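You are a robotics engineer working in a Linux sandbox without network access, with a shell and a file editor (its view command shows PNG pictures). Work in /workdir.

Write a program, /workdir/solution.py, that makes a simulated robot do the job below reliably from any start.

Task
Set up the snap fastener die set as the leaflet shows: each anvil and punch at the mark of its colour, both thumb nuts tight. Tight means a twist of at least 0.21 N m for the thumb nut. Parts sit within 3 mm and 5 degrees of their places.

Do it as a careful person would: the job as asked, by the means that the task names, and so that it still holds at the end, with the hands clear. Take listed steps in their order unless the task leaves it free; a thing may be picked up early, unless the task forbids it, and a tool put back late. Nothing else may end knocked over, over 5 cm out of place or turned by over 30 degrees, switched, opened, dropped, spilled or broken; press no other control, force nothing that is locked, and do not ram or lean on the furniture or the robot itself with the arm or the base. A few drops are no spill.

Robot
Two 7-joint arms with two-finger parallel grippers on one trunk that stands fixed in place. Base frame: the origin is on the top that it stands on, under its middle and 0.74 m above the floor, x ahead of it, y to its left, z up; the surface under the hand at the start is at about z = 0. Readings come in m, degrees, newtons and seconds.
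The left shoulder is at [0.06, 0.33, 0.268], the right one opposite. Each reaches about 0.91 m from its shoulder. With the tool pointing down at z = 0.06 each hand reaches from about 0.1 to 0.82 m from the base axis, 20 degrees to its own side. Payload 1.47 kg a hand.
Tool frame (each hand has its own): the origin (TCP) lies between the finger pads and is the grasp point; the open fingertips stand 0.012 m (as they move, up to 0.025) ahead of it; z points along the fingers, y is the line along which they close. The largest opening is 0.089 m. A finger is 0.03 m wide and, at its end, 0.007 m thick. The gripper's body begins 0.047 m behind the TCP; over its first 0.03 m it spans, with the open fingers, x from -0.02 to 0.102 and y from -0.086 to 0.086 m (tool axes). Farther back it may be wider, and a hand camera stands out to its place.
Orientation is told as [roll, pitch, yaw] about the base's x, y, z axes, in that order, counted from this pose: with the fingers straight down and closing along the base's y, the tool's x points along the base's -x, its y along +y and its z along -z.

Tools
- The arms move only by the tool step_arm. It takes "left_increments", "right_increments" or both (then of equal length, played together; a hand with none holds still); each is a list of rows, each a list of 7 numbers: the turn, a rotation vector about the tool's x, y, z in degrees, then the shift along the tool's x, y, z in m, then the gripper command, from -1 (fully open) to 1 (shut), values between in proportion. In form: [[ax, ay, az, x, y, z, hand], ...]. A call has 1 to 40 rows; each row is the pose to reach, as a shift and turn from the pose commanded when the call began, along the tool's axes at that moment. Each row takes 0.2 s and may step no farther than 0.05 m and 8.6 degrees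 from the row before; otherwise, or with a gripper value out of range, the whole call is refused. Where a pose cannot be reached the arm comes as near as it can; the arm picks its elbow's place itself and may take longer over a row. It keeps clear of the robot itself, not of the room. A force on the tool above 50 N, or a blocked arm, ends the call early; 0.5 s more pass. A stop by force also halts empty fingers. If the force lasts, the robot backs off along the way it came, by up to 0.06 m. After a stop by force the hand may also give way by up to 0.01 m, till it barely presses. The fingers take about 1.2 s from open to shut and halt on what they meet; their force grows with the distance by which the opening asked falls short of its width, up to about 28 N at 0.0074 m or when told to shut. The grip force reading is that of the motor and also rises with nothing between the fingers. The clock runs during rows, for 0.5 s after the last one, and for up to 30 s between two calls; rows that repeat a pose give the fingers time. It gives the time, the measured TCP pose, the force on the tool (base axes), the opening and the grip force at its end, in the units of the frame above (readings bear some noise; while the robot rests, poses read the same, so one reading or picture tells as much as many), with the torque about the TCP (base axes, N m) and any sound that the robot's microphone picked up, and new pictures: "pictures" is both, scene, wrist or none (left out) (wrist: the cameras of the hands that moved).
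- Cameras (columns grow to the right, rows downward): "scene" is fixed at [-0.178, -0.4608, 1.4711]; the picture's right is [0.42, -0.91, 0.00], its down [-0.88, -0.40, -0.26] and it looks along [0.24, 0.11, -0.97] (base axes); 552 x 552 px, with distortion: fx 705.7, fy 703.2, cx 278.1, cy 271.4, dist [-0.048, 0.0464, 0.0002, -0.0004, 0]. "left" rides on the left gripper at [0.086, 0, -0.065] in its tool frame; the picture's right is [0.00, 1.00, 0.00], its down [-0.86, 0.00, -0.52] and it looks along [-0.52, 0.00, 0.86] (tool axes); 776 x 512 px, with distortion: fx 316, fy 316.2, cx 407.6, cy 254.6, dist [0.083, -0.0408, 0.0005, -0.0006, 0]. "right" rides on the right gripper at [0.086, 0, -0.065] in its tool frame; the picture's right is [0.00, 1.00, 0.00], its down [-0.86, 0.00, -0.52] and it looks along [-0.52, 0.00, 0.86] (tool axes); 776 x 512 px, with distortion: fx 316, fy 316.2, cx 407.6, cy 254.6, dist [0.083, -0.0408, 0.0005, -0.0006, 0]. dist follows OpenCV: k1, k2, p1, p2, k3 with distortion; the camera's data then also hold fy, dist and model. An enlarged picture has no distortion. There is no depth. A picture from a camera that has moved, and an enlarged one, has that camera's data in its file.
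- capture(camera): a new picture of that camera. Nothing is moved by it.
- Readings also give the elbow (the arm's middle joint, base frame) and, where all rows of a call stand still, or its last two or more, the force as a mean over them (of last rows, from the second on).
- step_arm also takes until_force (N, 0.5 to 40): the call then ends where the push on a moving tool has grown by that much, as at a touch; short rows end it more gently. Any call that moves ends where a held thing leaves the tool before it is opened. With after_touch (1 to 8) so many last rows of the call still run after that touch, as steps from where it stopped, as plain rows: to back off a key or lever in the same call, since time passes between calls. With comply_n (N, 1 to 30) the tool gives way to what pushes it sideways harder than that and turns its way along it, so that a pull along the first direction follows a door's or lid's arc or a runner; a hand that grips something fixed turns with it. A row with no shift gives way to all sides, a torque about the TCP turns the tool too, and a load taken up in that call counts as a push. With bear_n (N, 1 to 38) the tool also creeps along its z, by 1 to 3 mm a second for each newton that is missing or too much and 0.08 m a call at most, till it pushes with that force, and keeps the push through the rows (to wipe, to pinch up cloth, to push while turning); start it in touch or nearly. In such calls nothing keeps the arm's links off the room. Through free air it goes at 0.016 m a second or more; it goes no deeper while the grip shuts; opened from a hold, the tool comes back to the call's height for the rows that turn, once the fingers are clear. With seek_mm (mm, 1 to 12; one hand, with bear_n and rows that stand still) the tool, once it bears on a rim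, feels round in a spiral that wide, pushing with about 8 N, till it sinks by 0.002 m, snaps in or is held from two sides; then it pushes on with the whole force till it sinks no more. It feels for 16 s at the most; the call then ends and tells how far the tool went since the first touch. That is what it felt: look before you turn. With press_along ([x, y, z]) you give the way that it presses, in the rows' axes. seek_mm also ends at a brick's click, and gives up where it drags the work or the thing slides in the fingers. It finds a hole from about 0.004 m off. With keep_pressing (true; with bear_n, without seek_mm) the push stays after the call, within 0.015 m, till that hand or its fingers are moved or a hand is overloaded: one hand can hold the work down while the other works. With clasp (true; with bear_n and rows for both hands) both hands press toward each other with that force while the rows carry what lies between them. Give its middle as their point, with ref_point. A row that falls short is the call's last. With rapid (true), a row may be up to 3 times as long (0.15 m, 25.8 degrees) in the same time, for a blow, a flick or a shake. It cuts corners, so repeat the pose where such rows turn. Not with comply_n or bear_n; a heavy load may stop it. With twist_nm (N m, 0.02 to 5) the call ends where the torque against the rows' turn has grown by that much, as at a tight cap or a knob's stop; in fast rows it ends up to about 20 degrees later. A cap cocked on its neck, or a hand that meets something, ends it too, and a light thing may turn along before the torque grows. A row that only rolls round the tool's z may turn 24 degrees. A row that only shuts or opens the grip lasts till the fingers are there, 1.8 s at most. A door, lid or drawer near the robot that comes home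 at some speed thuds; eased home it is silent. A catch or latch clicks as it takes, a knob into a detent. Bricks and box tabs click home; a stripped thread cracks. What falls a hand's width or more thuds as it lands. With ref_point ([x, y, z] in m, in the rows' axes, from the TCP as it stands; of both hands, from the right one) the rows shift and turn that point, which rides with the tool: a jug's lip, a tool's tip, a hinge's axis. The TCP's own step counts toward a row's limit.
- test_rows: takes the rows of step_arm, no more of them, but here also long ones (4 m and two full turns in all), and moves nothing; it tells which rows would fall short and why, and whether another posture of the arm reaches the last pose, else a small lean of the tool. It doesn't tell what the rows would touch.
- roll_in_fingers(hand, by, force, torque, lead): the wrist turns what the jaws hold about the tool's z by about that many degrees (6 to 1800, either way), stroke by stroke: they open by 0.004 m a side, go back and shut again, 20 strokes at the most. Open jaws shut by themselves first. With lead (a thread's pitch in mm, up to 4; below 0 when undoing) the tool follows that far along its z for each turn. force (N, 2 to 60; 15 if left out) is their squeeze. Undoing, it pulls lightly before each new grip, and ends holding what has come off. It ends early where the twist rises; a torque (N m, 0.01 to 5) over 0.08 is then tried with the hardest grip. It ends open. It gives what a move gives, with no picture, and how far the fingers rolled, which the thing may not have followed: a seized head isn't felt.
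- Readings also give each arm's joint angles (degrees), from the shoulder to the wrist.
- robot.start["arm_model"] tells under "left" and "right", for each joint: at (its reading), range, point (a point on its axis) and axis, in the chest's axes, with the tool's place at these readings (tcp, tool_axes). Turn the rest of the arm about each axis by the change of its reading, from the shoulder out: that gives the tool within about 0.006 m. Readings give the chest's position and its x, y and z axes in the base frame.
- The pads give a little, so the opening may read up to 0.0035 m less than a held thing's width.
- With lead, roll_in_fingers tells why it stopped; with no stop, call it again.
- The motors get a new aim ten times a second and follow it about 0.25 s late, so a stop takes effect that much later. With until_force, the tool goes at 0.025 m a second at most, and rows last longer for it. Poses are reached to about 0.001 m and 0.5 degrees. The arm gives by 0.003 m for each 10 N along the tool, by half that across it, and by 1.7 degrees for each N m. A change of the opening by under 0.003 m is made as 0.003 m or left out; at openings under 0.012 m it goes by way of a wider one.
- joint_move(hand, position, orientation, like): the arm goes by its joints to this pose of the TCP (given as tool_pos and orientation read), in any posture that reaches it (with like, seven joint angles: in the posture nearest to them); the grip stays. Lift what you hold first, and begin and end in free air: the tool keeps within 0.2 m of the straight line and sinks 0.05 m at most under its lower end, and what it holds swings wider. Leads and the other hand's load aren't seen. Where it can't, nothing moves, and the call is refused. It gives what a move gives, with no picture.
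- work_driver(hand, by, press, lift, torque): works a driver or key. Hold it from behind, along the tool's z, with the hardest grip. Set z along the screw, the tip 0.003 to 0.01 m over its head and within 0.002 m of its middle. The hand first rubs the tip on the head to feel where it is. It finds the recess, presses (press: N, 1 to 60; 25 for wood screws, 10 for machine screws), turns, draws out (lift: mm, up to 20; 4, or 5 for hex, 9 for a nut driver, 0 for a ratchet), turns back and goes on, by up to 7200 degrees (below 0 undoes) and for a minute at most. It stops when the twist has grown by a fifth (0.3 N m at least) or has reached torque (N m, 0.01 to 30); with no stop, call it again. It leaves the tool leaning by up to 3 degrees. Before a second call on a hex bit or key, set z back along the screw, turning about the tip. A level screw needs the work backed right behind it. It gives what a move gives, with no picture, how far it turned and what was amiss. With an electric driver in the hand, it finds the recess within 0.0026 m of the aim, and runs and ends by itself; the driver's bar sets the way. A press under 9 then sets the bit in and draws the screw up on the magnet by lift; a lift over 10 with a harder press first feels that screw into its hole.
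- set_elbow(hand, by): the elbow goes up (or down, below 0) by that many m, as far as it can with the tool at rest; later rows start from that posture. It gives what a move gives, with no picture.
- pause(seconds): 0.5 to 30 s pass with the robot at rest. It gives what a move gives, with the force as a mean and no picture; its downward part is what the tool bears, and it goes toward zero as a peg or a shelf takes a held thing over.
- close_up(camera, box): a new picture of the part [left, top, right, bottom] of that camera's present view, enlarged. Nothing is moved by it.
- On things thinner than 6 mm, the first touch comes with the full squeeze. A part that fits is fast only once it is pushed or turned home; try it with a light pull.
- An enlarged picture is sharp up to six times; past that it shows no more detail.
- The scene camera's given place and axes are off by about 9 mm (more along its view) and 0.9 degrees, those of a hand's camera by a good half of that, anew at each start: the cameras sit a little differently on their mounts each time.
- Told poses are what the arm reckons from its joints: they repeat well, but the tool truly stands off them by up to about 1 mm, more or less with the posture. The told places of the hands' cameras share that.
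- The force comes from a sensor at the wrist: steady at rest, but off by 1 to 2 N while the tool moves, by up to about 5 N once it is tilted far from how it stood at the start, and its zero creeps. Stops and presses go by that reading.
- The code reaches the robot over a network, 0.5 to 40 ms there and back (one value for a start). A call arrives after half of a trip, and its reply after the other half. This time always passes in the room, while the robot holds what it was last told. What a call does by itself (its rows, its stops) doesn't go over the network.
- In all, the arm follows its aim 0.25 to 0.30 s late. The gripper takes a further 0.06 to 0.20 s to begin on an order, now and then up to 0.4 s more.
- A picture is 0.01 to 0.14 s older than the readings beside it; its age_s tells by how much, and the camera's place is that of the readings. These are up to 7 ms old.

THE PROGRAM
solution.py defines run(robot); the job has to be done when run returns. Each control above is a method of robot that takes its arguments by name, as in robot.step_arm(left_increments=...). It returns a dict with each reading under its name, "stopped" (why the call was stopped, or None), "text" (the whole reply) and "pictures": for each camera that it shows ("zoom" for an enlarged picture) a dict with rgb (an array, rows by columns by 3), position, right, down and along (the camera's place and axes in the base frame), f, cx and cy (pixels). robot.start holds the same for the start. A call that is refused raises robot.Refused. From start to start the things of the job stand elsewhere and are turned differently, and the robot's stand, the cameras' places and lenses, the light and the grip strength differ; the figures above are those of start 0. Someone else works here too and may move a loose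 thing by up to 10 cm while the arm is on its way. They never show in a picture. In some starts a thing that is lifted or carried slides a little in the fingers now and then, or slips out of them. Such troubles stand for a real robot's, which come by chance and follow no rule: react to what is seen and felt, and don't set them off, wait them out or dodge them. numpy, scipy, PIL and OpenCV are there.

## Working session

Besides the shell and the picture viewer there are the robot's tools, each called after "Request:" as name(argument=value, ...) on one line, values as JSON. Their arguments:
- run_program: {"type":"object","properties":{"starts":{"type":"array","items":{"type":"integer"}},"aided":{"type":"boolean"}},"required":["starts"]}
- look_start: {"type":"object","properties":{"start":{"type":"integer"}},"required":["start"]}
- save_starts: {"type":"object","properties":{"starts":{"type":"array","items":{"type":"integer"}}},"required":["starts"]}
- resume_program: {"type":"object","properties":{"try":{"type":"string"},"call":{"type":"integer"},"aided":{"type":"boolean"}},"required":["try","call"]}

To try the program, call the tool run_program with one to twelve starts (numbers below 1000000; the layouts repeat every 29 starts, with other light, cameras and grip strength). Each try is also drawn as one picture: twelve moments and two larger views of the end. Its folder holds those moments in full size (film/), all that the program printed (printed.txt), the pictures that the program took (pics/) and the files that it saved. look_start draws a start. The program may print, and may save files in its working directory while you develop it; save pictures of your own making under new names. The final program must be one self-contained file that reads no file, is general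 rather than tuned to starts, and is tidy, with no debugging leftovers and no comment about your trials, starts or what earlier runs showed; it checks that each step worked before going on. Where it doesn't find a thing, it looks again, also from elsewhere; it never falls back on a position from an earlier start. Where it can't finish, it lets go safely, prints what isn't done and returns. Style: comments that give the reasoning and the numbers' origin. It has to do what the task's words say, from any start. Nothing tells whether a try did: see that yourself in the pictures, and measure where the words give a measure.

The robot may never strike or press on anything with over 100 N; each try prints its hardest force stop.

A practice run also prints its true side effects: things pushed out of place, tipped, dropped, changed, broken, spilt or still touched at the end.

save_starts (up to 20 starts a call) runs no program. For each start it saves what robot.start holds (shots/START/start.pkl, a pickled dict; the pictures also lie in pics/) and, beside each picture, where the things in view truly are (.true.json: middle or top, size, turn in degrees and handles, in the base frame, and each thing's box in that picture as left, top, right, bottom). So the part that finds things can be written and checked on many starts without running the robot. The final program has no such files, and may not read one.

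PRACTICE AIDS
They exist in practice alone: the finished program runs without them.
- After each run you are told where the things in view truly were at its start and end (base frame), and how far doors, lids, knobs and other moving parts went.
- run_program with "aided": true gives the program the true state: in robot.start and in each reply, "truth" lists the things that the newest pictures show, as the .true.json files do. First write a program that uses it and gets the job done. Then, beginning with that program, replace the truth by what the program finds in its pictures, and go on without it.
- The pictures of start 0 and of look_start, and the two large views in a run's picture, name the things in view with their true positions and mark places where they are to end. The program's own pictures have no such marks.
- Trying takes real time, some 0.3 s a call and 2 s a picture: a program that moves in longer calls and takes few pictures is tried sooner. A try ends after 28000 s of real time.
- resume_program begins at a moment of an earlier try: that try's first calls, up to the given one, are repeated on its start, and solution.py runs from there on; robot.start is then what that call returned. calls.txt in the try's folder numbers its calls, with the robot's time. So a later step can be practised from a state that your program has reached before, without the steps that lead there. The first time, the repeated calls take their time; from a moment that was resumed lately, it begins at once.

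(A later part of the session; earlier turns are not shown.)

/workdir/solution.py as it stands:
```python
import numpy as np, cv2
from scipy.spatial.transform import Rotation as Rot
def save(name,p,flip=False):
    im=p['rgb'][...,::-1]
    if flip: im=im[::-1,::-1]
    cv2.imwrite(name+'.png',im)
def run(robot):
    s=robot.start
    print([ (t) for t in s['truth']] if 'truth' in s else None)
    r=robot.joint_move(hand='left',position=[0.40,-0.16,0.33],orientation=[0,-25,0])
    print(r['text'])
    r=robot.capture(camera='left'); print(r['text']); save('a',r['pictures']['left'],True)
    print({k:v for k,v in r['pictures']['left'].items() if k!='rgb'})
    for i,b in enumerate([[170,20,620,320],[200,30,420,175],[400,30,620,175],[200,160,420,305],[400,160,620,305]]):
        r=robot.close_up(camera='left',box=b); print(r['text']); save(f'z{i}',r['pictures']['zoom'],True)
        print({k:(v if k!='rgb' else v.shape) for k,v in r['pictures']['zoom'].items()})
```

```bash
cd /workdir; ls -R runs/002_start0; head -c 6000 runs/002_start0/printed.txt; cat runs/002_start0/calls.txt; cd runs/002_start0; python3 -c "
import cv2,numpy as np
z=[cv2.imread(f'z{i}.png') for i in range(5)]
cv2.imwrite('/workdir/view/l.png',np.vstack([np.hstack([z[4],z[3]]),np.hstack([z[2],z[1]])]))
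"
```

```text
runs/002_start0:
a.png
calls.txt
film
film.png
pics
printed.txt
solution.py
z0.png
z1.png
z2.png
z3.png
z4.png

runs/002_start0/film:
00_0s.png
01_0s.png
02_0s.png
03_0s.png
04_0s.png
05_0s.png
06_1s.png
07_1s.png
08_1s.png
09_1s.png
10_1s.png
11_1s.png

runs/002_start0/pics:
000_left.json
000_left.png
000_right.json
000_right.png
000_scene.json
000_scene.png
002_left.json
002_left.png
003_zoom.json
003_zoom.png
004_zoom.json
004_zoom.png
005_zoom.json
005_zoom.png
006_zoom.json
006_zoom.png
007_zoom.json
007_zoom.png
[{'name': 'anvil', 'centre': [0.205, 0.06, 0.019], 'size': [0.022, 0.022, 0.026], 'yaw': -90.0, 'tilt': 0, 'foot_top_z': [0.006, 0.032]}, {'name': 'punch', 'centre': [0.308, -0.072, 0.034], 'size': [0.025, 0.025, 0.068], 'yaw': 10.0, 'tilt': 180, 'foot_top_z': [0.0, 0.068]}, {'name': 'urethane spring', 'centre': [0.401, -0.296, 0.01], 'size': [0.025, 0.025, 0.02], 'yaw': 118.0, 'tilt': 0, 'foot_top_z': [0.0, 0.02]}, {'name': 'anvil', 'centre': [0.117, -0.024, 0.013], 'size': [0.022, 0.022, 0.026], 'yaw': -116.0, 'tilt': 0, 'foot_top_z': [0.0, 0.026]}, {'name': 'punch', 'centre': [0.322, 0.072, 0.01], 'size': [0.025, 0.025, 0.068], 'yaw': -178.0, 'tilt': 81, 'foot_top_z': [-0.01, 0.029]}, {'name': 'urethane spring', 'centre': [0.266, -0.62, 0.01], 'size': [0.025, 0.025, 0.02], 'yaw': -147.0, 'tilt': 0, 'foot_top_z': [0.0, 0.02]}, {'name': 'anvil', 'centre': [0.115, 0.118, 0.013], 'size': [0.022, 0.022, 0.026], 'yaw': 78.0, 'tilt': 0, 'foot_top_z': [0.0, 0.026]}, {'name': 'punch', 'centre': [0.285, 0.06, 0.038], 'size': [0.025, 0.025, 0.068], 'yaw': -90.0, 'tilt': 0, 'foot_top_z': [0.004, 0.072]}, {'name': 'urethane spring', 'centre': [0.263, -0.418, 0.01], 'size': [0.025, 0.025, 0.02], 'yaw': 123.0, 'tilt': 0, 'foot_top_z': [0.0, 0.02]}, {'name':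 'cloth fence', 'centre': [0.377, -0.017, 0.008], 'size': [0.136, 0.016, 0.016], 'yaw': -91.0, 'tilt': 0, 'foot_top_z': [0.0, 0.016]}, {'name': 'guide plate', 'centre': [0.402, -0.546, 0.01], 'size': [0.232, 0.036, 0.019], 'yaw': -121.0, 'tilt': 0, 'foot_top_z': [0.0, 0.019]}, {'name': 'pillar spacer', 'centre': [0.377, -0.342, 0.02], 'size': [0.022, 0.022, 0.04], 'yaw': 172.0, 'tilt': 0, 'foot_top_z': [0.0, 0.04]}, {'name': 'pillar spacer', 'centre': [0.082, -0.502, 0.02], 'size': [0.022, 0.022, 0.04], 'yaw': -11.0, 'tilt': 0, 'foot_top_z': [0.0, 0.04]}, {'name': 'finger guard', 'centre': [0.375, 0.14, 0.035], 'size': [0.14, 0.005, 0.06], 'yaw': -90.0, 'tilt': 0, 'foot_top_z': [0.005, 0.065]}, {'name': 'thumb nut', 'centre': [0.262, -0.479, 0.009], 'size': [0.03, 0.03, 0.017], 'yaw': -33.0, 'tilt': 0, 'foot_top_z': [0.0, 0.017]}, {'name': 'thumb nut', 'centre': [0.141, -0.536, 0.009], 'size': [0.03, 0.03, 0.017], 'yaw': 103.0, 'tilt': 0, 'foot_top_z': [0.0, 0.017]}]
t: 1.2
left_tool_pos: [0.3996, -0.1596, 0.3289]
left_orientation: [0.0, -24.8, 0.2]
left_ft_force: [0.0, -0.2, -0.4]
left_wrist_torque: [-0.02, 0.02, 0.0]
left_opening: 0.0888
left_gripper_force: 0.1
left_joint angles: [70.9, 13.4, -9.2, 89.5, -21.5, 66.9, -110.8]
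left_elbow: [0.106, 0.2209, 0.541]
right_tool_pos: [0.0681, -0.7304, 0.3188]
right_orientation: [0.0, 0.0, 0.0]
right_ft_force: [0.0, 0.0, 0.1]
right_wrist_torque: [0.0, 0.01, 0.0]
right_opening: 0.0888
right_gripper_force: 0.1
right_joint angles: [-79.6, -15.5, -8.0, 117.9, -2.2, 77.4, 93.1]
right_elbow: [0.0481, -0.3041, 0.564]
chest position: [0.0001, -0.0001, 0.268]
chest axes: [[1.0, -0.0001, 0.0], [0.0001, 1.0, 0.0], [0.0, 0.0, 1.0]]
taken
{'position': array([ 0.2942, -0.1603,  0.3526]), 'right': array([-3.5e-03,  1.0e+00, -3.0e-04]), 'down': array([0.5593, 0.0023, 0.8289]), 'along': array([ 0.8289,  0.0028, -0.5594]), 'f': 316.0, 'cx': 407.6, 'cy': 254.6, 'fy': 316.2, 'dist': array([ 0.083 , -0.0408,  0.0005, -0.0006,  0.    ]), 'model': 'radial', 'age_s': 0.115}
1.75 times; it has an f, cx and cy of its own
{'position': array([ 0.2942, -0.1604,  0.3528]), 'right': array([-0.003 ,  1.    , -0.0014]), 'down': array([0.5586, 0.0029, 0.8294]), 'along': array([ 0.8294,  0.0017, -0.5586]), 'f': 554.3, 'cx': 408.2, 'cy': 398.7, 'age_s': 0.098, 'rgb': (513, 776, 3)}
3.63 times; it has an f, cx and cy of its own
{'position': array([ 0.294 , -0.1604,  0.3532]), 'right': array([-0.0028,  1.    , -0.0021]), 'down': array([0.5579, 0.0033, 0.8299]), 'along': array([ 0.8299,  0.0013, -0.558 ]), 'f': 1147.2, 'cx': 731.2, 'cy': 792.7, 'age_s': 0.105, 'rgb': (513, 776, 3)}
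3.63 times; it has an f, cx and cy of its own
{'position': array([ 0.2941, -0.1604,  0.3533]), 'right': array([-0.0027,  1.    , -0.0025]), 'down': array([0.5577, 0.0036, 0.83  ]), 'along': array([ 0.83  ,  0.0009, -0.5577]), 'f': 1146.0, 'cx': 27.4, 'cy': 792.1, 'age_s': 0.089, 'rgb': (513, 776, 3)}
3.56 times; it has an f, cx and cy of its own
{'position': array([ 0.2942, -0.1606,  0.3534]), 'right': array([-0.0027,  1.    , -0.0028]), 'down': array([0.5575, 0.0038, 0.8302]), 'along': array([ 8.302e-01,  7.000e-04, -5.575e-01]), 'f': 1123.8, 'cx': 724.8, 'cy': 334.1, 'age_s': 0.096, 'rgb': (513, 776, 3)}
3.56 times; it has an f, cx and cy of its own
{'position': array([ 0.2944, -0.1609,  0.3534]), 'right': array([-0.0027,  1.    , -0.003 ]), 'down': array([0.5573, 0.004 , 0.8303]), 'along': array([ 8.303e-01,  6.000e-04, -5.573e-01]), 'f': 1123.8, 'cx': 33.7, 'cy': 334.1, 'age_s': 0.112, 'rgb': (513, 776, 3)}
1 1.2 s joint_move
2 1.2 s capture
3 1.3 s close_up
4 1.3 s close_up
5 1.4 s close_up
6 1.4 s close_up
7 1.5 s close_up
```

View /workdir/view/l.png

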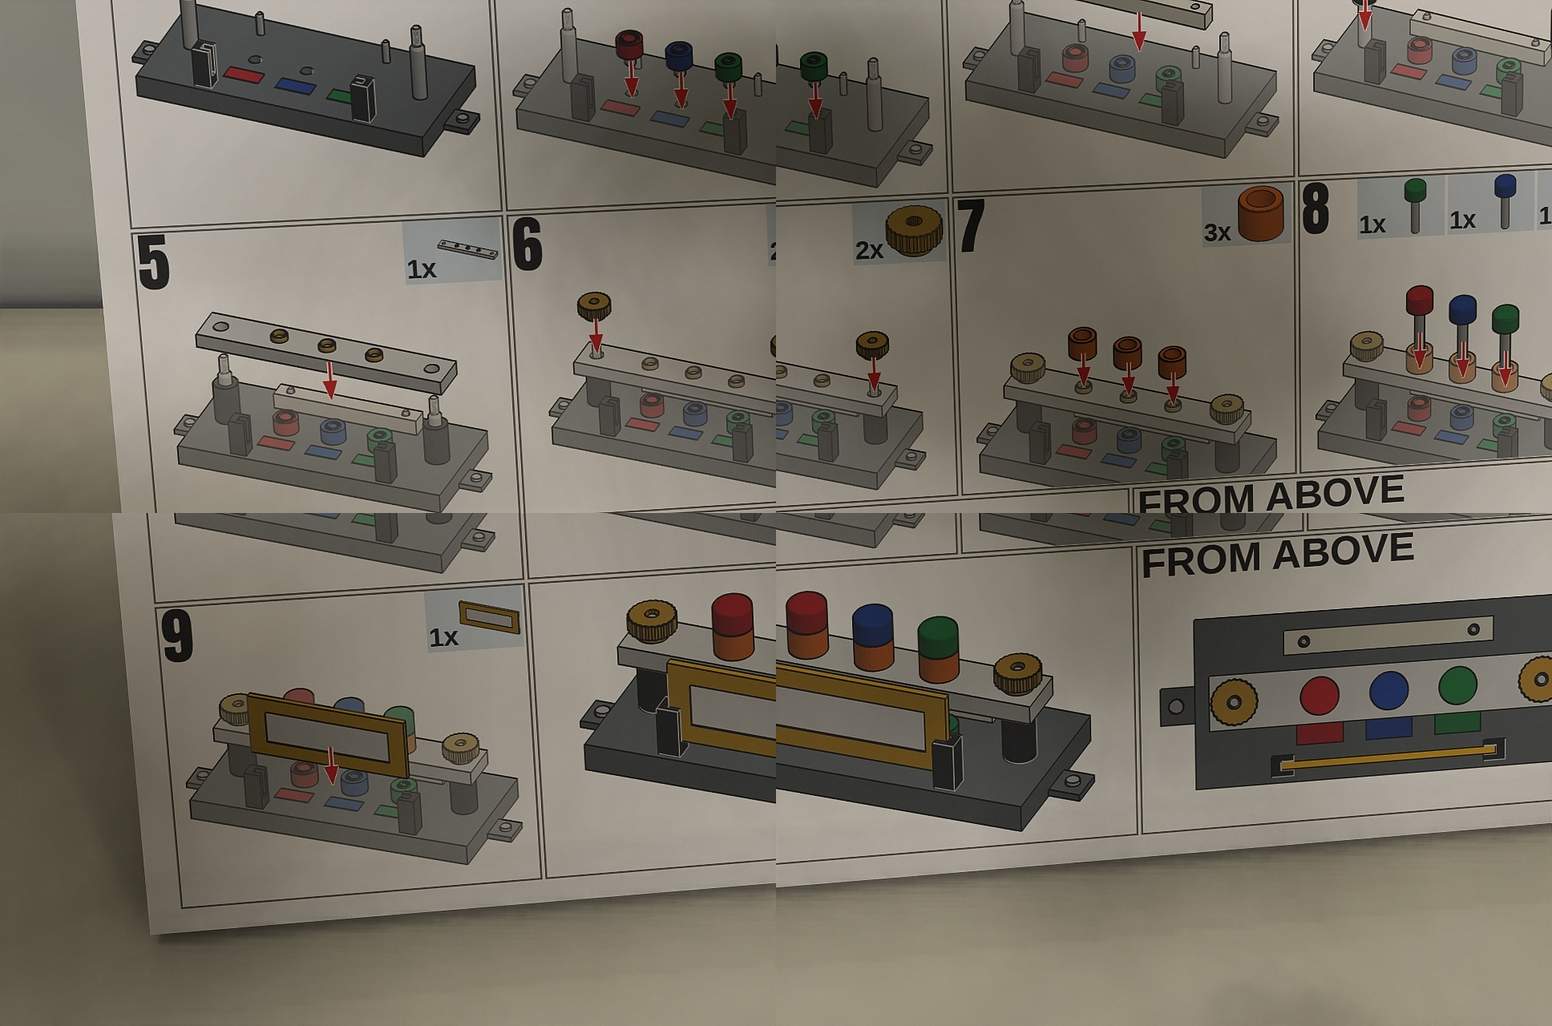

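View /workdir/runs/002_start0/film.png

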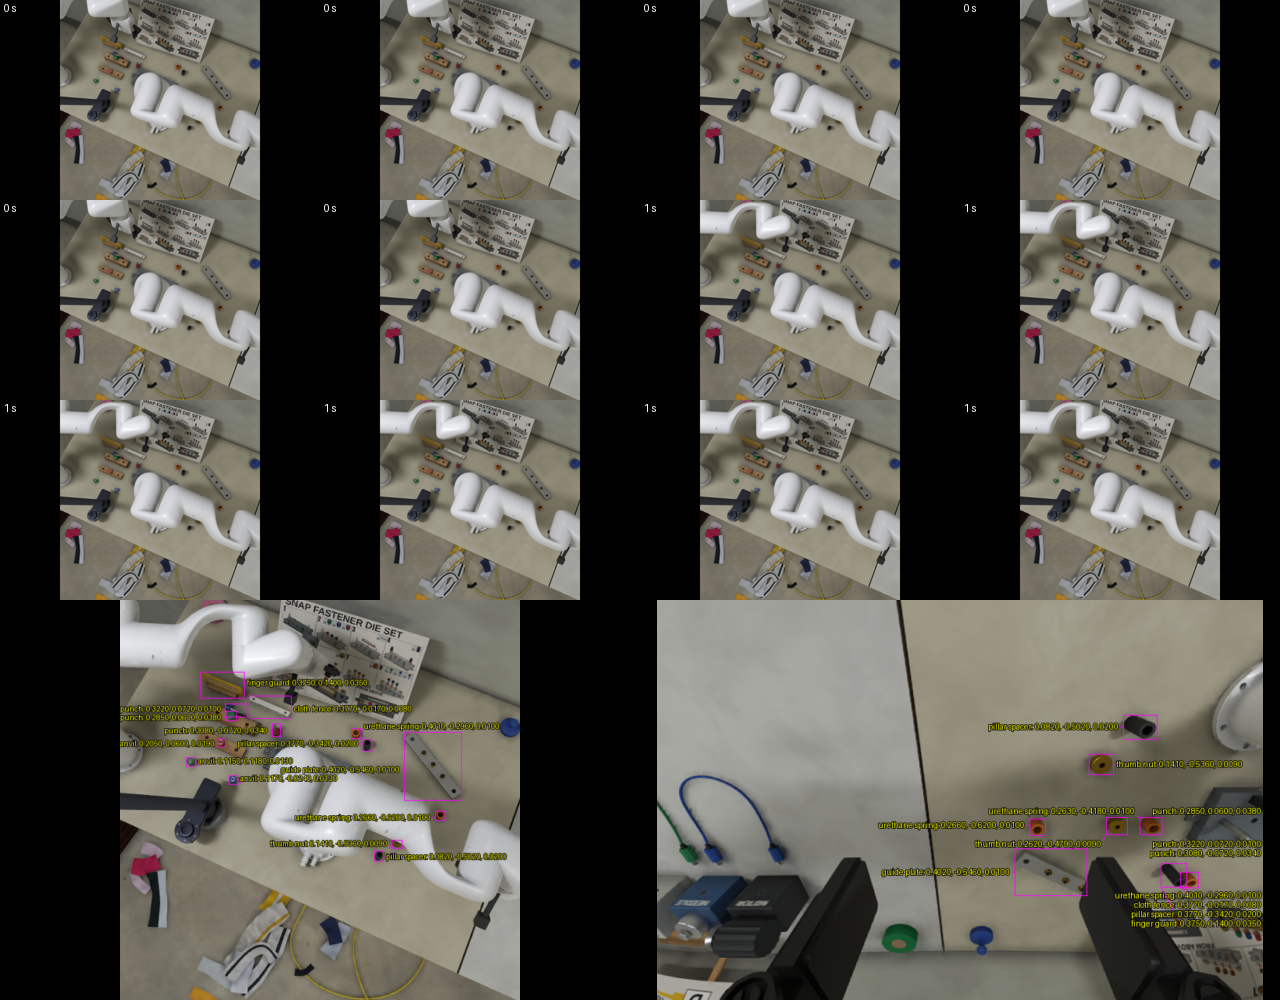

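```bash
cd /workdir; python3 - <<'E'
import json,glob,collections
import numpy as np
allt={}
for s in range(20):
    T={}
    for c in ['scene','left','right']:
        d=json.load(open(f'/workdir/shots/{s}/pics/000_{c}.true.json'))
        for k in d:
            if k not in('things','time_s'): print(k,d[k])
        for t in d['things']:
            T[(t['name'],tuple(t['centre']))]=t
            for k in t:
                if k not in ('name','centre','size','yaw','tilt','foot_top_z','box'): print(k,t[k])
    allt[s]=list(T.values())
    g=collections.defaultdict(list)
    for t in T.values(): g[t['name']].append(t)
    print('--',s,len(T))
    for n in sorted(g):
        if n in('urethane spring','thumb nut','pillar spacer'):
            print('  ',n,[ (t['centre'][0],t['centre'][1])+((t['tilt'],) if t['tilt'] else ()) for t in g[n]])
        else: print('  ',n,[ (*t['centre'],int(t['yaw']),t['tilt']) for t in g[n]])
json.dump(allt,open('allt.json','w'))
print(set((t['name'],tuple(t['size'])) for s in allt for t in allt[s]))
E
```

```text
-- 0 16
   anvil [(0.205, 0.06, 0.019, -90, 0), (0.117, -0.024, 0.013, -116, 0), (0.115, 0.118, 0.013, 78, 0)]
   cloth fence [(0.377, -0.017, 0.008, -91, 0)]
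   finger guard [(0.375, 0.14, 0.035, -90, 0)]
   guide plate [(0.402, -0.546, 0.01, -121, 0)]
   pillar spacer [(0.377, -0.342), (0.082, -0.502)]
   punch [(0.308, -0.072, 0.034, 10, 180), (0.322, 0.072, 0.01, -178, 81), (0.285, 0.06, 0.038, -90, 0)]
   thumb nut [(0.262, -0.479), (0.141, -0.536)]
   urethane spring [(0.401, -0.296), (0.266, -0.62), (0.263, -0.418)]
-- 1 15
   anvil [(0.225, 0.101, 0.013, -117, 0), (0.276, 0.019, 0.013, 110, 180), (0.115, 0.126, 0.013, -60, 0)]
   cloth fence [(0.112, -0.08, 0.008, 137, 0)]
   finger guard [(0.425, 0.19, 0.035, -90, 0)]
   guide plate [(0.338, -0.432, 0.01, 88, 0)]
   leaflet [(0.557, -0.059, 0.133, -88, 0)]
   pillar spacer [(0.415, -0.354)]
   punch [(0.335, -0.008, 0.011, -60, 79), (0.335, 0.16, 0.038, -90, 0), (0.335, 0.11, 0.038, -90, 0)]
   thumb nut [(0.146, -0.608), (0.415, -0.565)]
   urethane spring [(0.189, -0.289), (0.263, -0.523)]
-- 2 16
   anvil [(0.304, 0.276, 0.013, 102, 0), (0.14, 0.2, 0.013, -105, 0), (0.079, 0.216, 0.013, -79, 0)]
   cloth fence [(0.147, 0.049, 0.008, 124, 0)]
   finger guard [(0.425, 0.39, 0.035, -90, 0)]
   guide plate [(0.378, -0.437, 0.01, 165, 0)]
   pillar spacer [(0.407, 0.115), (0.124, -0.057)]
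   punch [(0.339, 0.217, 0.01, 71, 81), (0.335, 0.36, 0.038, -90, 0), (0.36, 0.281, 0.034, -34, 0)]
   thumb nut [(0.265, -0.277), (0.356, -0.265)]
   urethane spring [(0.389, 0.028), (0.448, -0.181), (0.405, -0.034)]
-- 3 16
   anvil [(0.188, 0.207, 0.013, 55, 180), (0.284, 0.143, 0.013, 47, 0), (0.162, 0.202, 0.013, 86, 0)]
   cloth fence [(0.417, 0.017, 0.008, 33, 0)]
   finger guard [(0.425, 0.29, 0.035, -90, 0)]
   guide plate [(0.342, -0.359, 0.01, -55, 0)]
   pillar spacer [(0.529, -0.27), (0.181, -0.114)]
   punch [(0.418, 0.124, 0.01, -77, 81), (0.377, 0.302, 0.01, 15, 81), (0.335, 0.21, 0.038, -90, 0)]
   thumb nut [(0.155, -0.441), (0.175, -0.384)]
   urethane spring [(0.217, -0.279), (0.497, -0.199), (0.414, -0.516)]
-- 4 16
   anvil [(0.153, 0.173, 0.013, 81, 0), (0.264, 0.218, 0.011, -43, 90), (0.157, 0.233, 0.013, -11, 0)]
   binding reel [(0.665, 0.55, 0.013, -90, 0)]
   cloth fence [(0.209, 0.46, 0.008, -143, 0)]
   finger guard [(0.425, 0.39, 0.035, -90, 0)]
   guide plate [(0.409, -0.111, 0.01, -107, 0)]
   leaflet [(0.602, 0.042, 0.133, -92, 0)]
   pillar spacer [(0.269, -0.381)]
   punch [(0.29, 0.213, 0.01, 151, 81), (0.335, 0.36, 0.038, -90, 0), (0.335, 0.31, 0.038, -90, 0)]
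   thumb nut [(0.253, -0.306)]
   urethane spring [(0.192, -0.182), (0.313, -0.173), (0.215, -0.096)]
-- 5 16
   anvil [(0.166, 0.194, 0.013, 101, 0), (0.372, 0.247, 0.013, 173, 0), (0.224, 0.371, 0.013, -45, 0)]
   cloth fence [(0.15, 0.076, 0.008, -137, 0)]
   finger guard [(0.425, 0.39, 0.035, -90, 0)]
   guide plate [(0.421, -0.104, 0.01, 99, 0)]
   pillar spacer [(0.269, -0.133), (0.305, -0.483)]
   punch [(0.408, 0.174, 0.01, 58, 81), (0.329, 0.427, 0.01, -110, 81), (0.335, 0.31, 0.038, -90, 0)]
   thumb nut [(0.234, -0.34), (0.503, -0.28)]
   urethane spring [(0.188, -0.073), (0.347, -0.212), (0.194, -0.212)]
-- 6 16
   anvil [(0.133, 0.212, 0.013, -107, 0), (0.087, 0.111, 0.013, 31, 0), (0.359, 0.347, 0.013, 167, 0)]
   cloth fence [(0.486, 0.172, 0.008, -166, 0)]
   finger guard [(0.425, 0.29, 0.035, -90, 0)]
   guide plate [(0.363, -0.427, 0.01, 93, 0)]
   pillar spacer [(0.274, -0.366), (0.201, -0.146)]
   punch [(0.271, 0.128, 0.01, 126, 81), (0.275, 0.31, 0.01, -163, 81), (0.252, 0.256, 0.038, 79, 11)]
   thumb nut [(0.292, -0.282), (0.16, -0.495)]
   urethane spring [(0.407, 0.051), (0.133, -0.231), (0.146, -0.152)]
-- 7 16
   anvil [(0.255, 0.11, 0.019, -90, 0), (0.145, -0.077, 0.013, 176, 0), (0.171, 0.118, 0.013, 52, 0)]
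   cloth fence [(0.507, 0.086, 0.008, 0, 0)]
   finger guard [(0.425, 0.19, 0.035, -90, 0)]
   guide plate [(0.385, -0.448, 0.01, 88, 0)]
   pillar spacer [(0.437, -0.173), (0.219, -0.484)]
   punch [(0.279, 0.014, 0.01, -89, 81), (0.391, 0.156, 0.01, -9, 81), (0.335, 0.11, 0.038, -90, 0)]
   thumb nut [(0.097, -0.459), (0.25, -0.629)]
   urethane spring [(0.108, -0.196), (0.193, -0.261), (0.206, -0.573)]
-- 8 16
   anvil [(0.069, 0.164, 0.013, -89, 0), (0.085, 0.049, 0.013, 87, 0), (0.222, 0.299, 0.013, 31, 0)]
   cloth fence [(0.365, -0.078, 0.008, -69, 0)]
   finger guard [(0.375, 0.29, 0.035, -90, 0)]
   guide plate [(0.376, -0.314, 0.01, -90, 0)]
   pillar spacer [(0.271, -0.288), (0.428, -0.199)]
   punch [(0.311, 0.106, 0.01, -45, 81), (0.311, 0.253, 0.032, -26, 28), (0.24, 0.22, 0.01, 3, 81)]
   thumb nut [(0.318, -0.345), (0.401, -0.506)]
   urethane spring [(0.144, -0.129), (0.203, -0.381), (0.242, -0.434)]
-- 9 16
   anvil [(0.139, 0.071, 0.013, 12, 0), (0.313, 0.052, 0.013, -161, 0), (0.275, 0.26, 0.011, 161, 90)]
   cloth fence [(0.47, 0.154, 0.008, 87, 0)]
   finger guard [(0.425, 0.24, 0.035, -90, 0)]
   guide plate [(0.379, -0.288, 0.01, -110, 0)]
   pillar spacer [(0.184, -0.286), (0.45, -0.08)]
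   punch [(0.425, 0.019, 0.01, 100, 81), (0.367, 0.206, 0.01, 16, 81), (0.335, 0.16, 0.038, -90, 0)]
   thumb nut [(0.2, -0.428), (0.384, -0.462)]
   urethane spring [(0.252, -0.381), (0.142, -0.409), (0.547, -0.339)]
-- 10 16
   anvil [(0.255, 0.26, 0.019, -90, 0), (0.256, 0.142, 0.011, 18, 90), (0.255, 0.31, 0.019, -90, 0)]
   cloth fence [(0.133, -0.055, 0.008, 55, 0)]
   finger guard [(0.425, 0.34, 0.035, -90, 0)]
   guide plate [(0.443, -0.137, 0.01, 84, 0)]
   pillar spacer [(0.434, 0.034), (0.292, -0.408)]
   punch [(0.337, 0.146, 0.01, 127, 81), (0.376, 0.345, 0.01, 148, 81), (0.295, 0.281, 0.01, 178, 81)]
   thumb nut [(0.223, -0.269), (0.368, -0.355)]
   urethane spring [(0.384, 0.037), (0.349, -0.176), (0.33, -0.238)]
-- 11 16
   anvil [(0.255, 0.41, 0.019, -90, 0), (0.23, 0.326, 0.013, 163, 0), (0.287, 0.459, 0.013, -138, 0)]
   cloth fence [(0.425, 0.252, 0.008, -95, 0)]
   finger guard [(0.425, 0.49, 0.035, -90, 0)]
   guide plate [(0.466, -0.164, 0.01, -12, 0)]
   pillar spacer [(0.195, 0.033), (0.4, 0.122)]
   punch [(0.369, 0.241, 0.01, 159, 81), (0.335, 0.46, 0.038, -90, 0), (0.335, 0.41, 0.038, -90, 0)]
   thumb nut [(0.111, -0.06), (0.376, -0.318)]
   urethane spring [(0.308, -0.224), (0.116, -0.161), (0.403, -0.004)]
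-- 12 16
   anvil [(0.255, 0.31, 0.019, -90, 0), (0.092, 0.171, 0.013, -146, 0), (0.224, 0.375, 0.013, 141, 0)]
   cloth fence [(0.446, 0.168, 0.008, 108, 0)]
   finger guard [(0.425, 0.39, 0.035, -90, 0)]
   guide plate [(0.403, -0.149, 0.01, -94, 0)]
   pillar spacer [(0.16, -0.002), (0.349, -0.149)]
   punch [(0.314, 0.221, 0.01, -102, 81), (0.293, 0.357, 0.01, -7, 81), (0.38, 0.293, 0.01, 30, 81)]
   thumb nut [(0.118, -0.138), (0.292, -0.214)]
   urethane spring [(0.516, -0.27), (0.184, -0.144), (0.106, -0.219)]
-- 13 16
   anvil [(0.237, 0.373, 0.01, 87, 59), (0.107, 0.215, 0.013, -101, 0)]
   cloth fence [(0.36, 0.14, 0.008, -71, 0)]
   finger guard [(0.375, 0.44, 0.035, -90, 0)]
   guide plate [(0.388, -0.194, 0.01, -104, 0)]
   leaflet [(0.577, 0.134, 0.133, -88, 0)]
   pillar spacer [(0.429, -0.019), (0.166, -0.128)]
   punch [(0.234, 0.26, 0.034, -48, 153), (0.293, 0.493, 0.01, 21, 81), (0.285, 0.36, 0.038, -90, 0)]
   thumb nut [(0.258, -0.283), (0.202, -0.269)]
   urethane spring [(0.394, -0.399), (0.061, -0.23), (0.153, 0.077)]
-- 14 16
   anvil [(0.296, 0.087, 0.013, 36, 0), (0.242, -0.008, 0.013, -4, 0), (0.339, 0.261, 0.013, 150, 0)]
   cloth fence [(0.13, 0.034, 0.008, -105, 0)]
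   finger guard [(0.425, 0.19, 0.035, -90, 0)]
   guide plate [(0.373, -0.531, 0.01, 2, 0)]
   pillar spacer [(0.376, -0.15), (0.416, -0.337)]
   punch [(0.411, -0.071, 0.01, -157, 81), (0.452, 0.068, 0.01, -14, 81), (0.361, 0.118, 0.032, 132, 28)]
   thumb nut [(0.298, -0.401), (0.347, -0.664)]
   urethane spring [(0.466, -0.145), (0.429, -0.619), (0.129, -0.429)]
-- 15 16
   anvil [(0.164, 0.106, 0.011, 168, 90), (0.262, -0.002, 0.011, 167, 90), (0.289, 0.136, 0.013, 155, 0)]
   cloth fence [(0.098, 0.062, 0.008, -91, 0)]
   finger guard [(0.425, 0.19, 0.035, -90, 0)]
   guide plate [(0.395, -0.488, 0.01, 57, 0)]
   pillar spacer [(0.401, -0.061), (0.198, -0.252)]
   punch [(0.309, 0.005, 0.012, 124, 87), (0.252, 0.25, 0.01, 103, 81), (0.335, 0.11, 0.038, -90, 0)]
   thumb nut [(0.171, -0.41), (0.191, -0.531)]
   urethane spring [(0.344, -0.338), (0.136, -0.232), (0.161, -0.345)]
-- 16 16
   anvil [(0.255, 0.21, 0.019, -90, 0), (0.185, 0.026, 0.013, 80, 0), (0.19, 0.281, 0.013, 128, 180)]
   cloth fence [(0.248, 0.39, 0.008, 140, 0)]
   finger guard [(0.425, 0.29, 0.035, -90, 0)]
   guide plate [(0.384, -0.206, 0.01, -102, 0)]
   pillar spacer [(0.274, -0.29), (0.556, -0.36)]
   punch [(0.413, 0.012, 0.01, -172, 81), (0.335, 0.26, 0.038, -90, 0), (0.389, 0.244, 0.01, 0, 81)]
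   thumb nut [(0.124, -0.224), (0.307, -0.541)]
   urethane spring [(0.483, -0.288), (0.173, -0.172), (0.169, -0.066)]
-- 17 16
   anvil [(0.388, 0.295, 0.013, -162, 0), (0.258, 0.212, 0.013, -85, 0), (0.264, 0.413, 0.013, -41, 0)]
   cloth fence [(0.409, 0.039, 0.008, 80, 0)]
   finger guard [(0.425, 0.39, 0.035, -90, 0)]
   guide plate [(0.374, -0.218, 0.01, 96, 0)]
   leaflet [(0.604, 0.04, 0.133, -90, 0)]
   pillar spacer [(0.447, -0.342), (0.467, -0.002)]
   punch [(0.507, 0.299, 0.01, -70, 81), (0.267, 0.487, 0.01, 20, 81), (0.411, 0.221, 0.01, -10, 81)]
   thumb nut [(0.121, -0.182), (0.191, -0.251)]
   urethane spring [(0.255, -0.291), (0.39, -0.439)]
-- 18 16
   anvil [(0.109, 0.208, 0.013, 172, 0), (0.173, 0.255, 0.013, 46, 0), (0.242, 0.441, 0.013, -179, 180)]
   cloth fence [(0.207, 0.151, 0.008, -94, 0)]
   finger guard [(0.425, 0.39, 0.035, -90, 0)]
   guide plate [(0.438, -0.205, 0.01, -95, 0)]
   pillar spacer [(0.071, -0.211), (0.377, -0.12)]
   punch [(0.34, 0.177, 0.01, 104, 83), (0.297, 0.397, 0.01, -21, 81), (0.335, 0.31, 0.038, -90, 0)]
   thumb nut [(0.314, -0.284), (0.255, -0.355)]
   urethane spring [(0.427, 0.058), (0.16, 0.073), (0.137, -0.228)]
-- 19 16
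   anvil [(0.188, 0.104, 0.013, 91, 0), (0.074, 0.08, 0.013, -174, 0), (0.043, 0.15, 0.013, -70, 0)]
   cloth fence [(0.576, 0.245, 0.008, 118, 0)]
   finger guard [(0.425, 0.29, 0.035, -90, 0)]
   guide plate [(0.429, -0.09, 0.01, -68, 0)]
   pillar spacer [(0.288, -0.334), (0.226, -0.259)]
   punch [(0.244, 0.09, 0.034, 73, 180), (0.275, 0.313, 0.01, 138, 81), (0.335, 0.21, 0.038, -90, 0)]
   thumb nut [(0.203, -0.315), (0.42, -0.529)]
   urethane spring [(0.143, -0.134), (0.346, -0.374), (0.538, -0.367)]
{('guide plate', (0.232, 0.036, 0.019)), ('cloth fence', (0.136, 0.016, 0.016)), ('anvil', (0.022, 0.022, 0.026)), ('binding reel', (0.084, 0.084, 0.025)), ('pillar spacer', (0.022, 0.022, 0.04)), ('leaflet', (0.42, 0.193, 0.265)), ('punch', (0.025, 0.025, 0.068)), ('finger guard', (0.14, 0.005, 0.06)), ('urethane spring', (0.025, 0.025, 0.02)), ('thumb nut', (0.03, 0.03, 0.017))}
```

```bash
mkdir -p /workdir/dev; cd /workdir/dev; cat > util.py <<'E'
import json,glob,pickle,os
import numpy as np, cv2
def loadpic(path):
    path=path[:-4] if path.endswith('.png') else path
    d=json.load(open(path+'.json'))
    p={k:(np.array(v,float) if isinstance(v,list) else v) for k,v in d.items()}
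    p['rgb']=cv2.imread(path+'.png')[...,::-1].copy()
    p['name']=os.path.basename(path)
    return p
def proj(p,X):
    X=np.asarray(X,float); d=X-p['position']
    x=d@p['right']; y=d@p['down']; z=d@p['along']
    z=np.where(z<1e-3,np.nan,z)
    x=x/z;y=y/z
    if p.get('dist') is not None:
        k1,k2,p1,p2,k3=p['dist']; r2=x*x+y*y; g=1+k1*r2+k2*r2*r2
        g=np.where(r2>2.6,np.nan,g)
        x,y=x*g+2*p1*x*y+p2*(r2+2*x*x), y*g+p1*(r2+2*y*y)+2*p2*x*y
    return np.stack([p['f']*x+p['cx'],p.get('fy',p['f'])*y+p['cy']],-1)
def ortho(p,x0,x1,y0,y1,z,res):
    xs=np.arange(x1,x0,-res); ys=np.arange(y1,y0,-res)
    X=np.stack(np.broadcast_arrays(xs[:,None],ys[None,:],z),-1)
    uv=np.nan_to_num(proj(p,X),nan=-100).astype(np.float32)
    return cv2.remap(p['rgb'],uv[...,0],uv[...,1],cv2.INTER_LINEAR)
def grid(ims,cols,size=None):
    if size: ims=[cv2.resize(i,size,interpolation=cv2.INTER_AREA) for i in ims]
    h=max(i.shape[0] for i in ims); w=max(i.shape[1] for i in ims)
    rows=-(-len(ims)//cols); G=np.zeros((rows*h,cols*w,3),np.uint8)
    for k,i in enumerate(ims): G[k//cols*h:k//cols*h+i.shape[0],k%cols*w:k%cols*w+i.shape[1]]=i
    return G
def show(im,name='v'): cv2.imwrite(f'/workdir/view/{name}.png',np.ascontiguousarray(im[...,::-1]))
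def label(im,t,org=(5,18)):
    im=np.ascontiguousarray(im); cv2.putText(im,str(t),org,0,0.55,(0,0,0),3); cv2.putText(im,str(t),org,0,0.55,(255,255,0),1); return im
E
python3 - <<'E'
from util import *
ims=[]
for s in [9,13,8,15]:
    for c in ['left','right']:
        p=loadpic(f'/workdir/shots/{s}/pics/000_{c}')
        ims.append(label(p['rgb'][::-1,::-1],f'{s} {c}'))
show(grid(ims,2))
E
```

```text
(no output)
```

View /workdir/view/v.png

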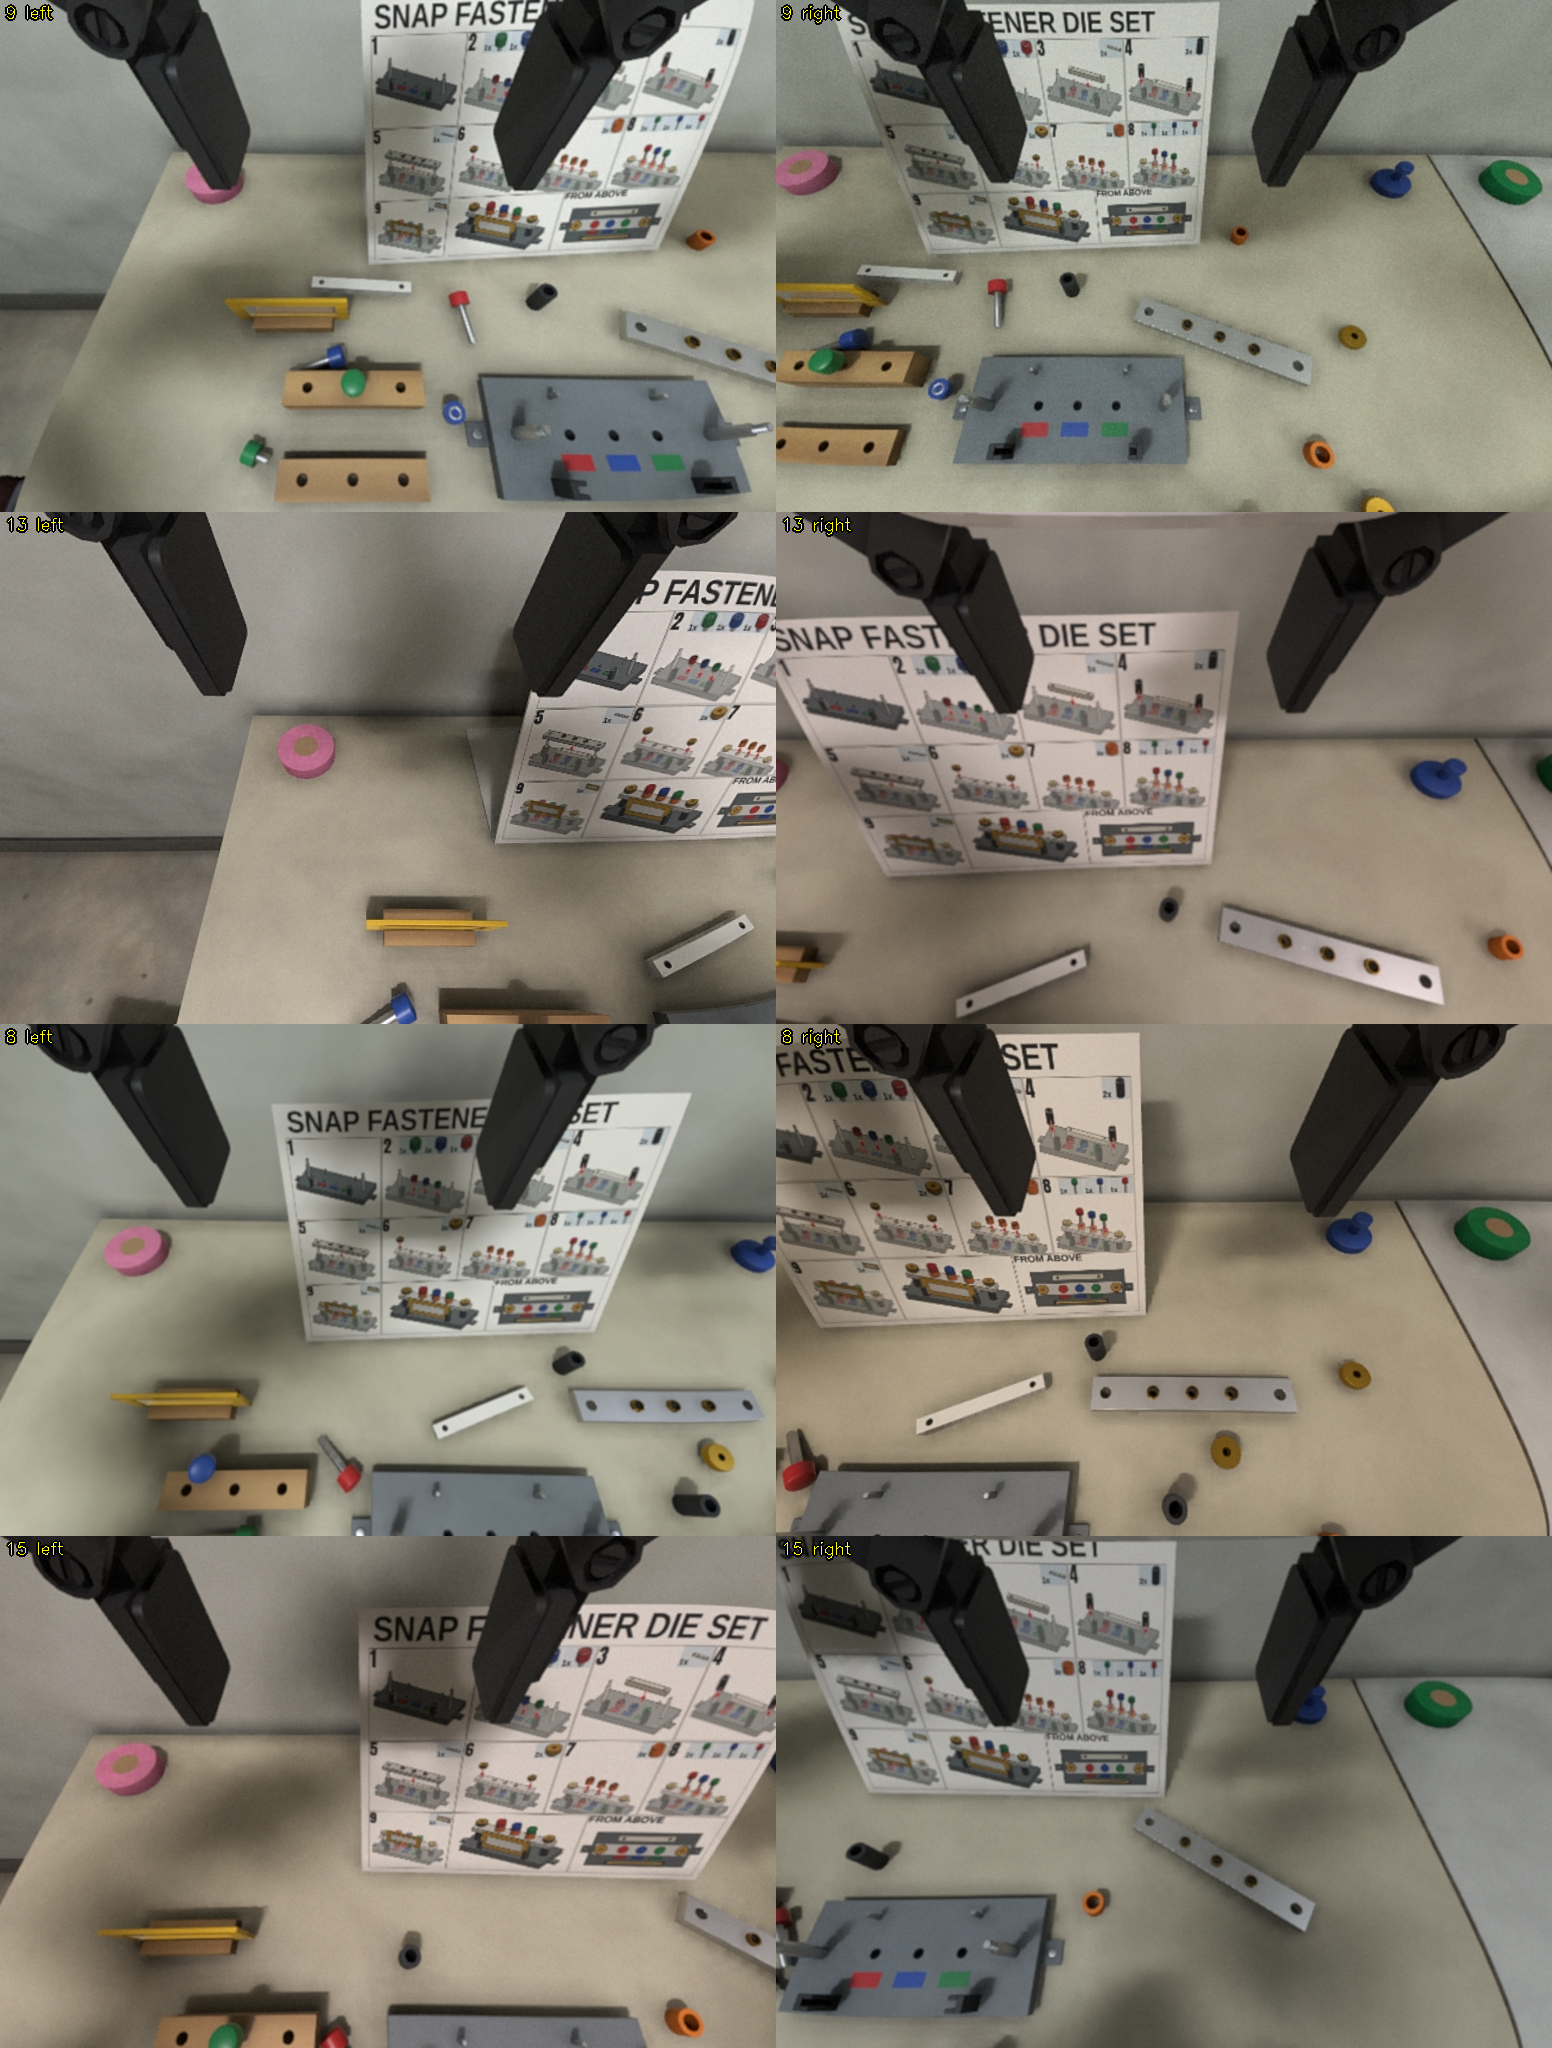

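```bash
cd /workdir; cat > dev/mini.py <<'E'
import numpy as np, cv2, time, pickle
from scipy.spatial.transform import Rotation as Rot
R0=np.diag([-1.,1,-1])
def rpy(r,p,y): return Rot.from_euler('xyz',[r,p,y],degrees=True).as_matrix()@R0
CAM=np.array([0.086,0,-0.065]); ALONG=np.array([-0.5175,0,0.8558])
class A:
    def __init__(s,robot,h): s.r=robot; s.h=h; s.last=robot.start; s.g=-1
    def pose(s): return rpy(*s.last[s.h+'_orientation']),np.array(s.last[s.h+'_tool_pos'])
    def go(s,R,p,g=None,step=0.04,hold=0,**kw):
        if g is not None: s.g=g
        Ra,pa=s.pose(); rv=Rot.from_matrix(Ra.T@R).as_rotvec(degrees=True); d=Ra.T@(np.array(p)-pa)
        n=int(max(1,np.ceil(np.linalg.norm(d)/step),np.ceil(np.linalg.norm(rv)/8)))
        rows=[[*(rv*k/n),*(d*k/n),s.g] for k in range(1,n+1)]
        rows+=[rows[-1]]*hold
        s.last=s.r.step_arm(**{s.h+'_increments':[[float(v) for v in r] for r in rows]},**kw)
        Rb,pb=s.pose()
        print(s.h,'t',s.last['t'],'to',np.round(p,4),'err mm',np.round((pb-p)*1e3,1),'deg',np.round(Rot.from_matrix(Rb@R.T).as_rotvec(degrees=True),2),'F',s.last[s.h+'_ft_force'],'open',s.last[s.h+'_opening'],s.last[s.h+'_gripper_force'],s.last['stopped'],s.last[s.h+'_joint angles'])
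        return s.last
    def view(s,X,dist,pitch,yaw,off=0):
        R=rpy(0,pitch,yaw)
        a=Rot.from_euler('y',-off,degrees=True).apply(ALONG)
        p=np.array(X)-R@(CAM+a*dist)
        s.go(R,p,hold=2)
    def cap(s):
        s.p=s.r.capture(camera=s.h)['pictures'][s.h]; return s.p
    def zoom(s,X,half):
        R,p=s.pose(); c=p+R@CAM; al=R@ALONG; ri=R[:,1]; dn=np.cross(al,ri); d=np.array(X)-c
        z=d@al; u=407.6+316*(d@ri)/z; v=254.6+316*(d@dn)/z; h=316*half/z
        box=[int(max(0,u-1.5*h)),int(max(0,v-h)),int(min(776,u+1.5*h)),int(min(512,v+h))]
        t=time.time(); r=s.r.close_up(camera=s.h,box=box); print('zoom',box,r['text'][:10],round(time.time()-t,2))
        return r['pictures']['zoom']
E
cat dev/mini.py > solution.py; cat >> solution.py <<'E'
def run(robot):
    L=A(robot,'left'); R=A(robot,'right')
    L.go(rpy(0,0,0),[0.33,0.33,0.33])
    S=np.array([0.285,-0.11,0.02])
    R.view(S,0.25,15,0,off=16); R.cap()
    R.zoom(S,0.105)
    for dy in (-0.09,0,0.09): R.zoom(S+[0,dy,0],0.065)
    R.view(S+[0,0,0.02],0.27,-20,0,off=16); R.cap()
    for dy in (-0.09,0,0.09): R.zoom(S+[0,dy,0.02],0.05)
    R.view(S+[0,0,0.02],0.27,-20,60,off=16); R.cap()
    for dy in (-0.09,0,0.09): R.zoom(S+[0,dy,0.02],0.05)
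    for X,h in [([0.425,0.019,0.01],0.04),([0.45,-0.08,0.02],0.03),([0.379,-0.288,0.01],0.085),([0.252,-0.381,0.01],0.025),([0.384,-0.462,0.01],0.025)]:
        R.view(X,0.25,0,0,off=10); R.zoom(X,h)
    R.go(rpy(0,0,0),[0.33,-0.33,0.33])
    for X,h in [([0.313,0.052,0.013],0.025),([0.275,0.26,0.011],0.025),([0.335,0.16,0.03],0.06),([0.47,0.154,0.008],0.055),([0.425,0.24,0.035],0.06)]:
        L.view(X,0.25,-10,0,off=10); L.zoom(X,h)
E
```

```text
(no output)
```

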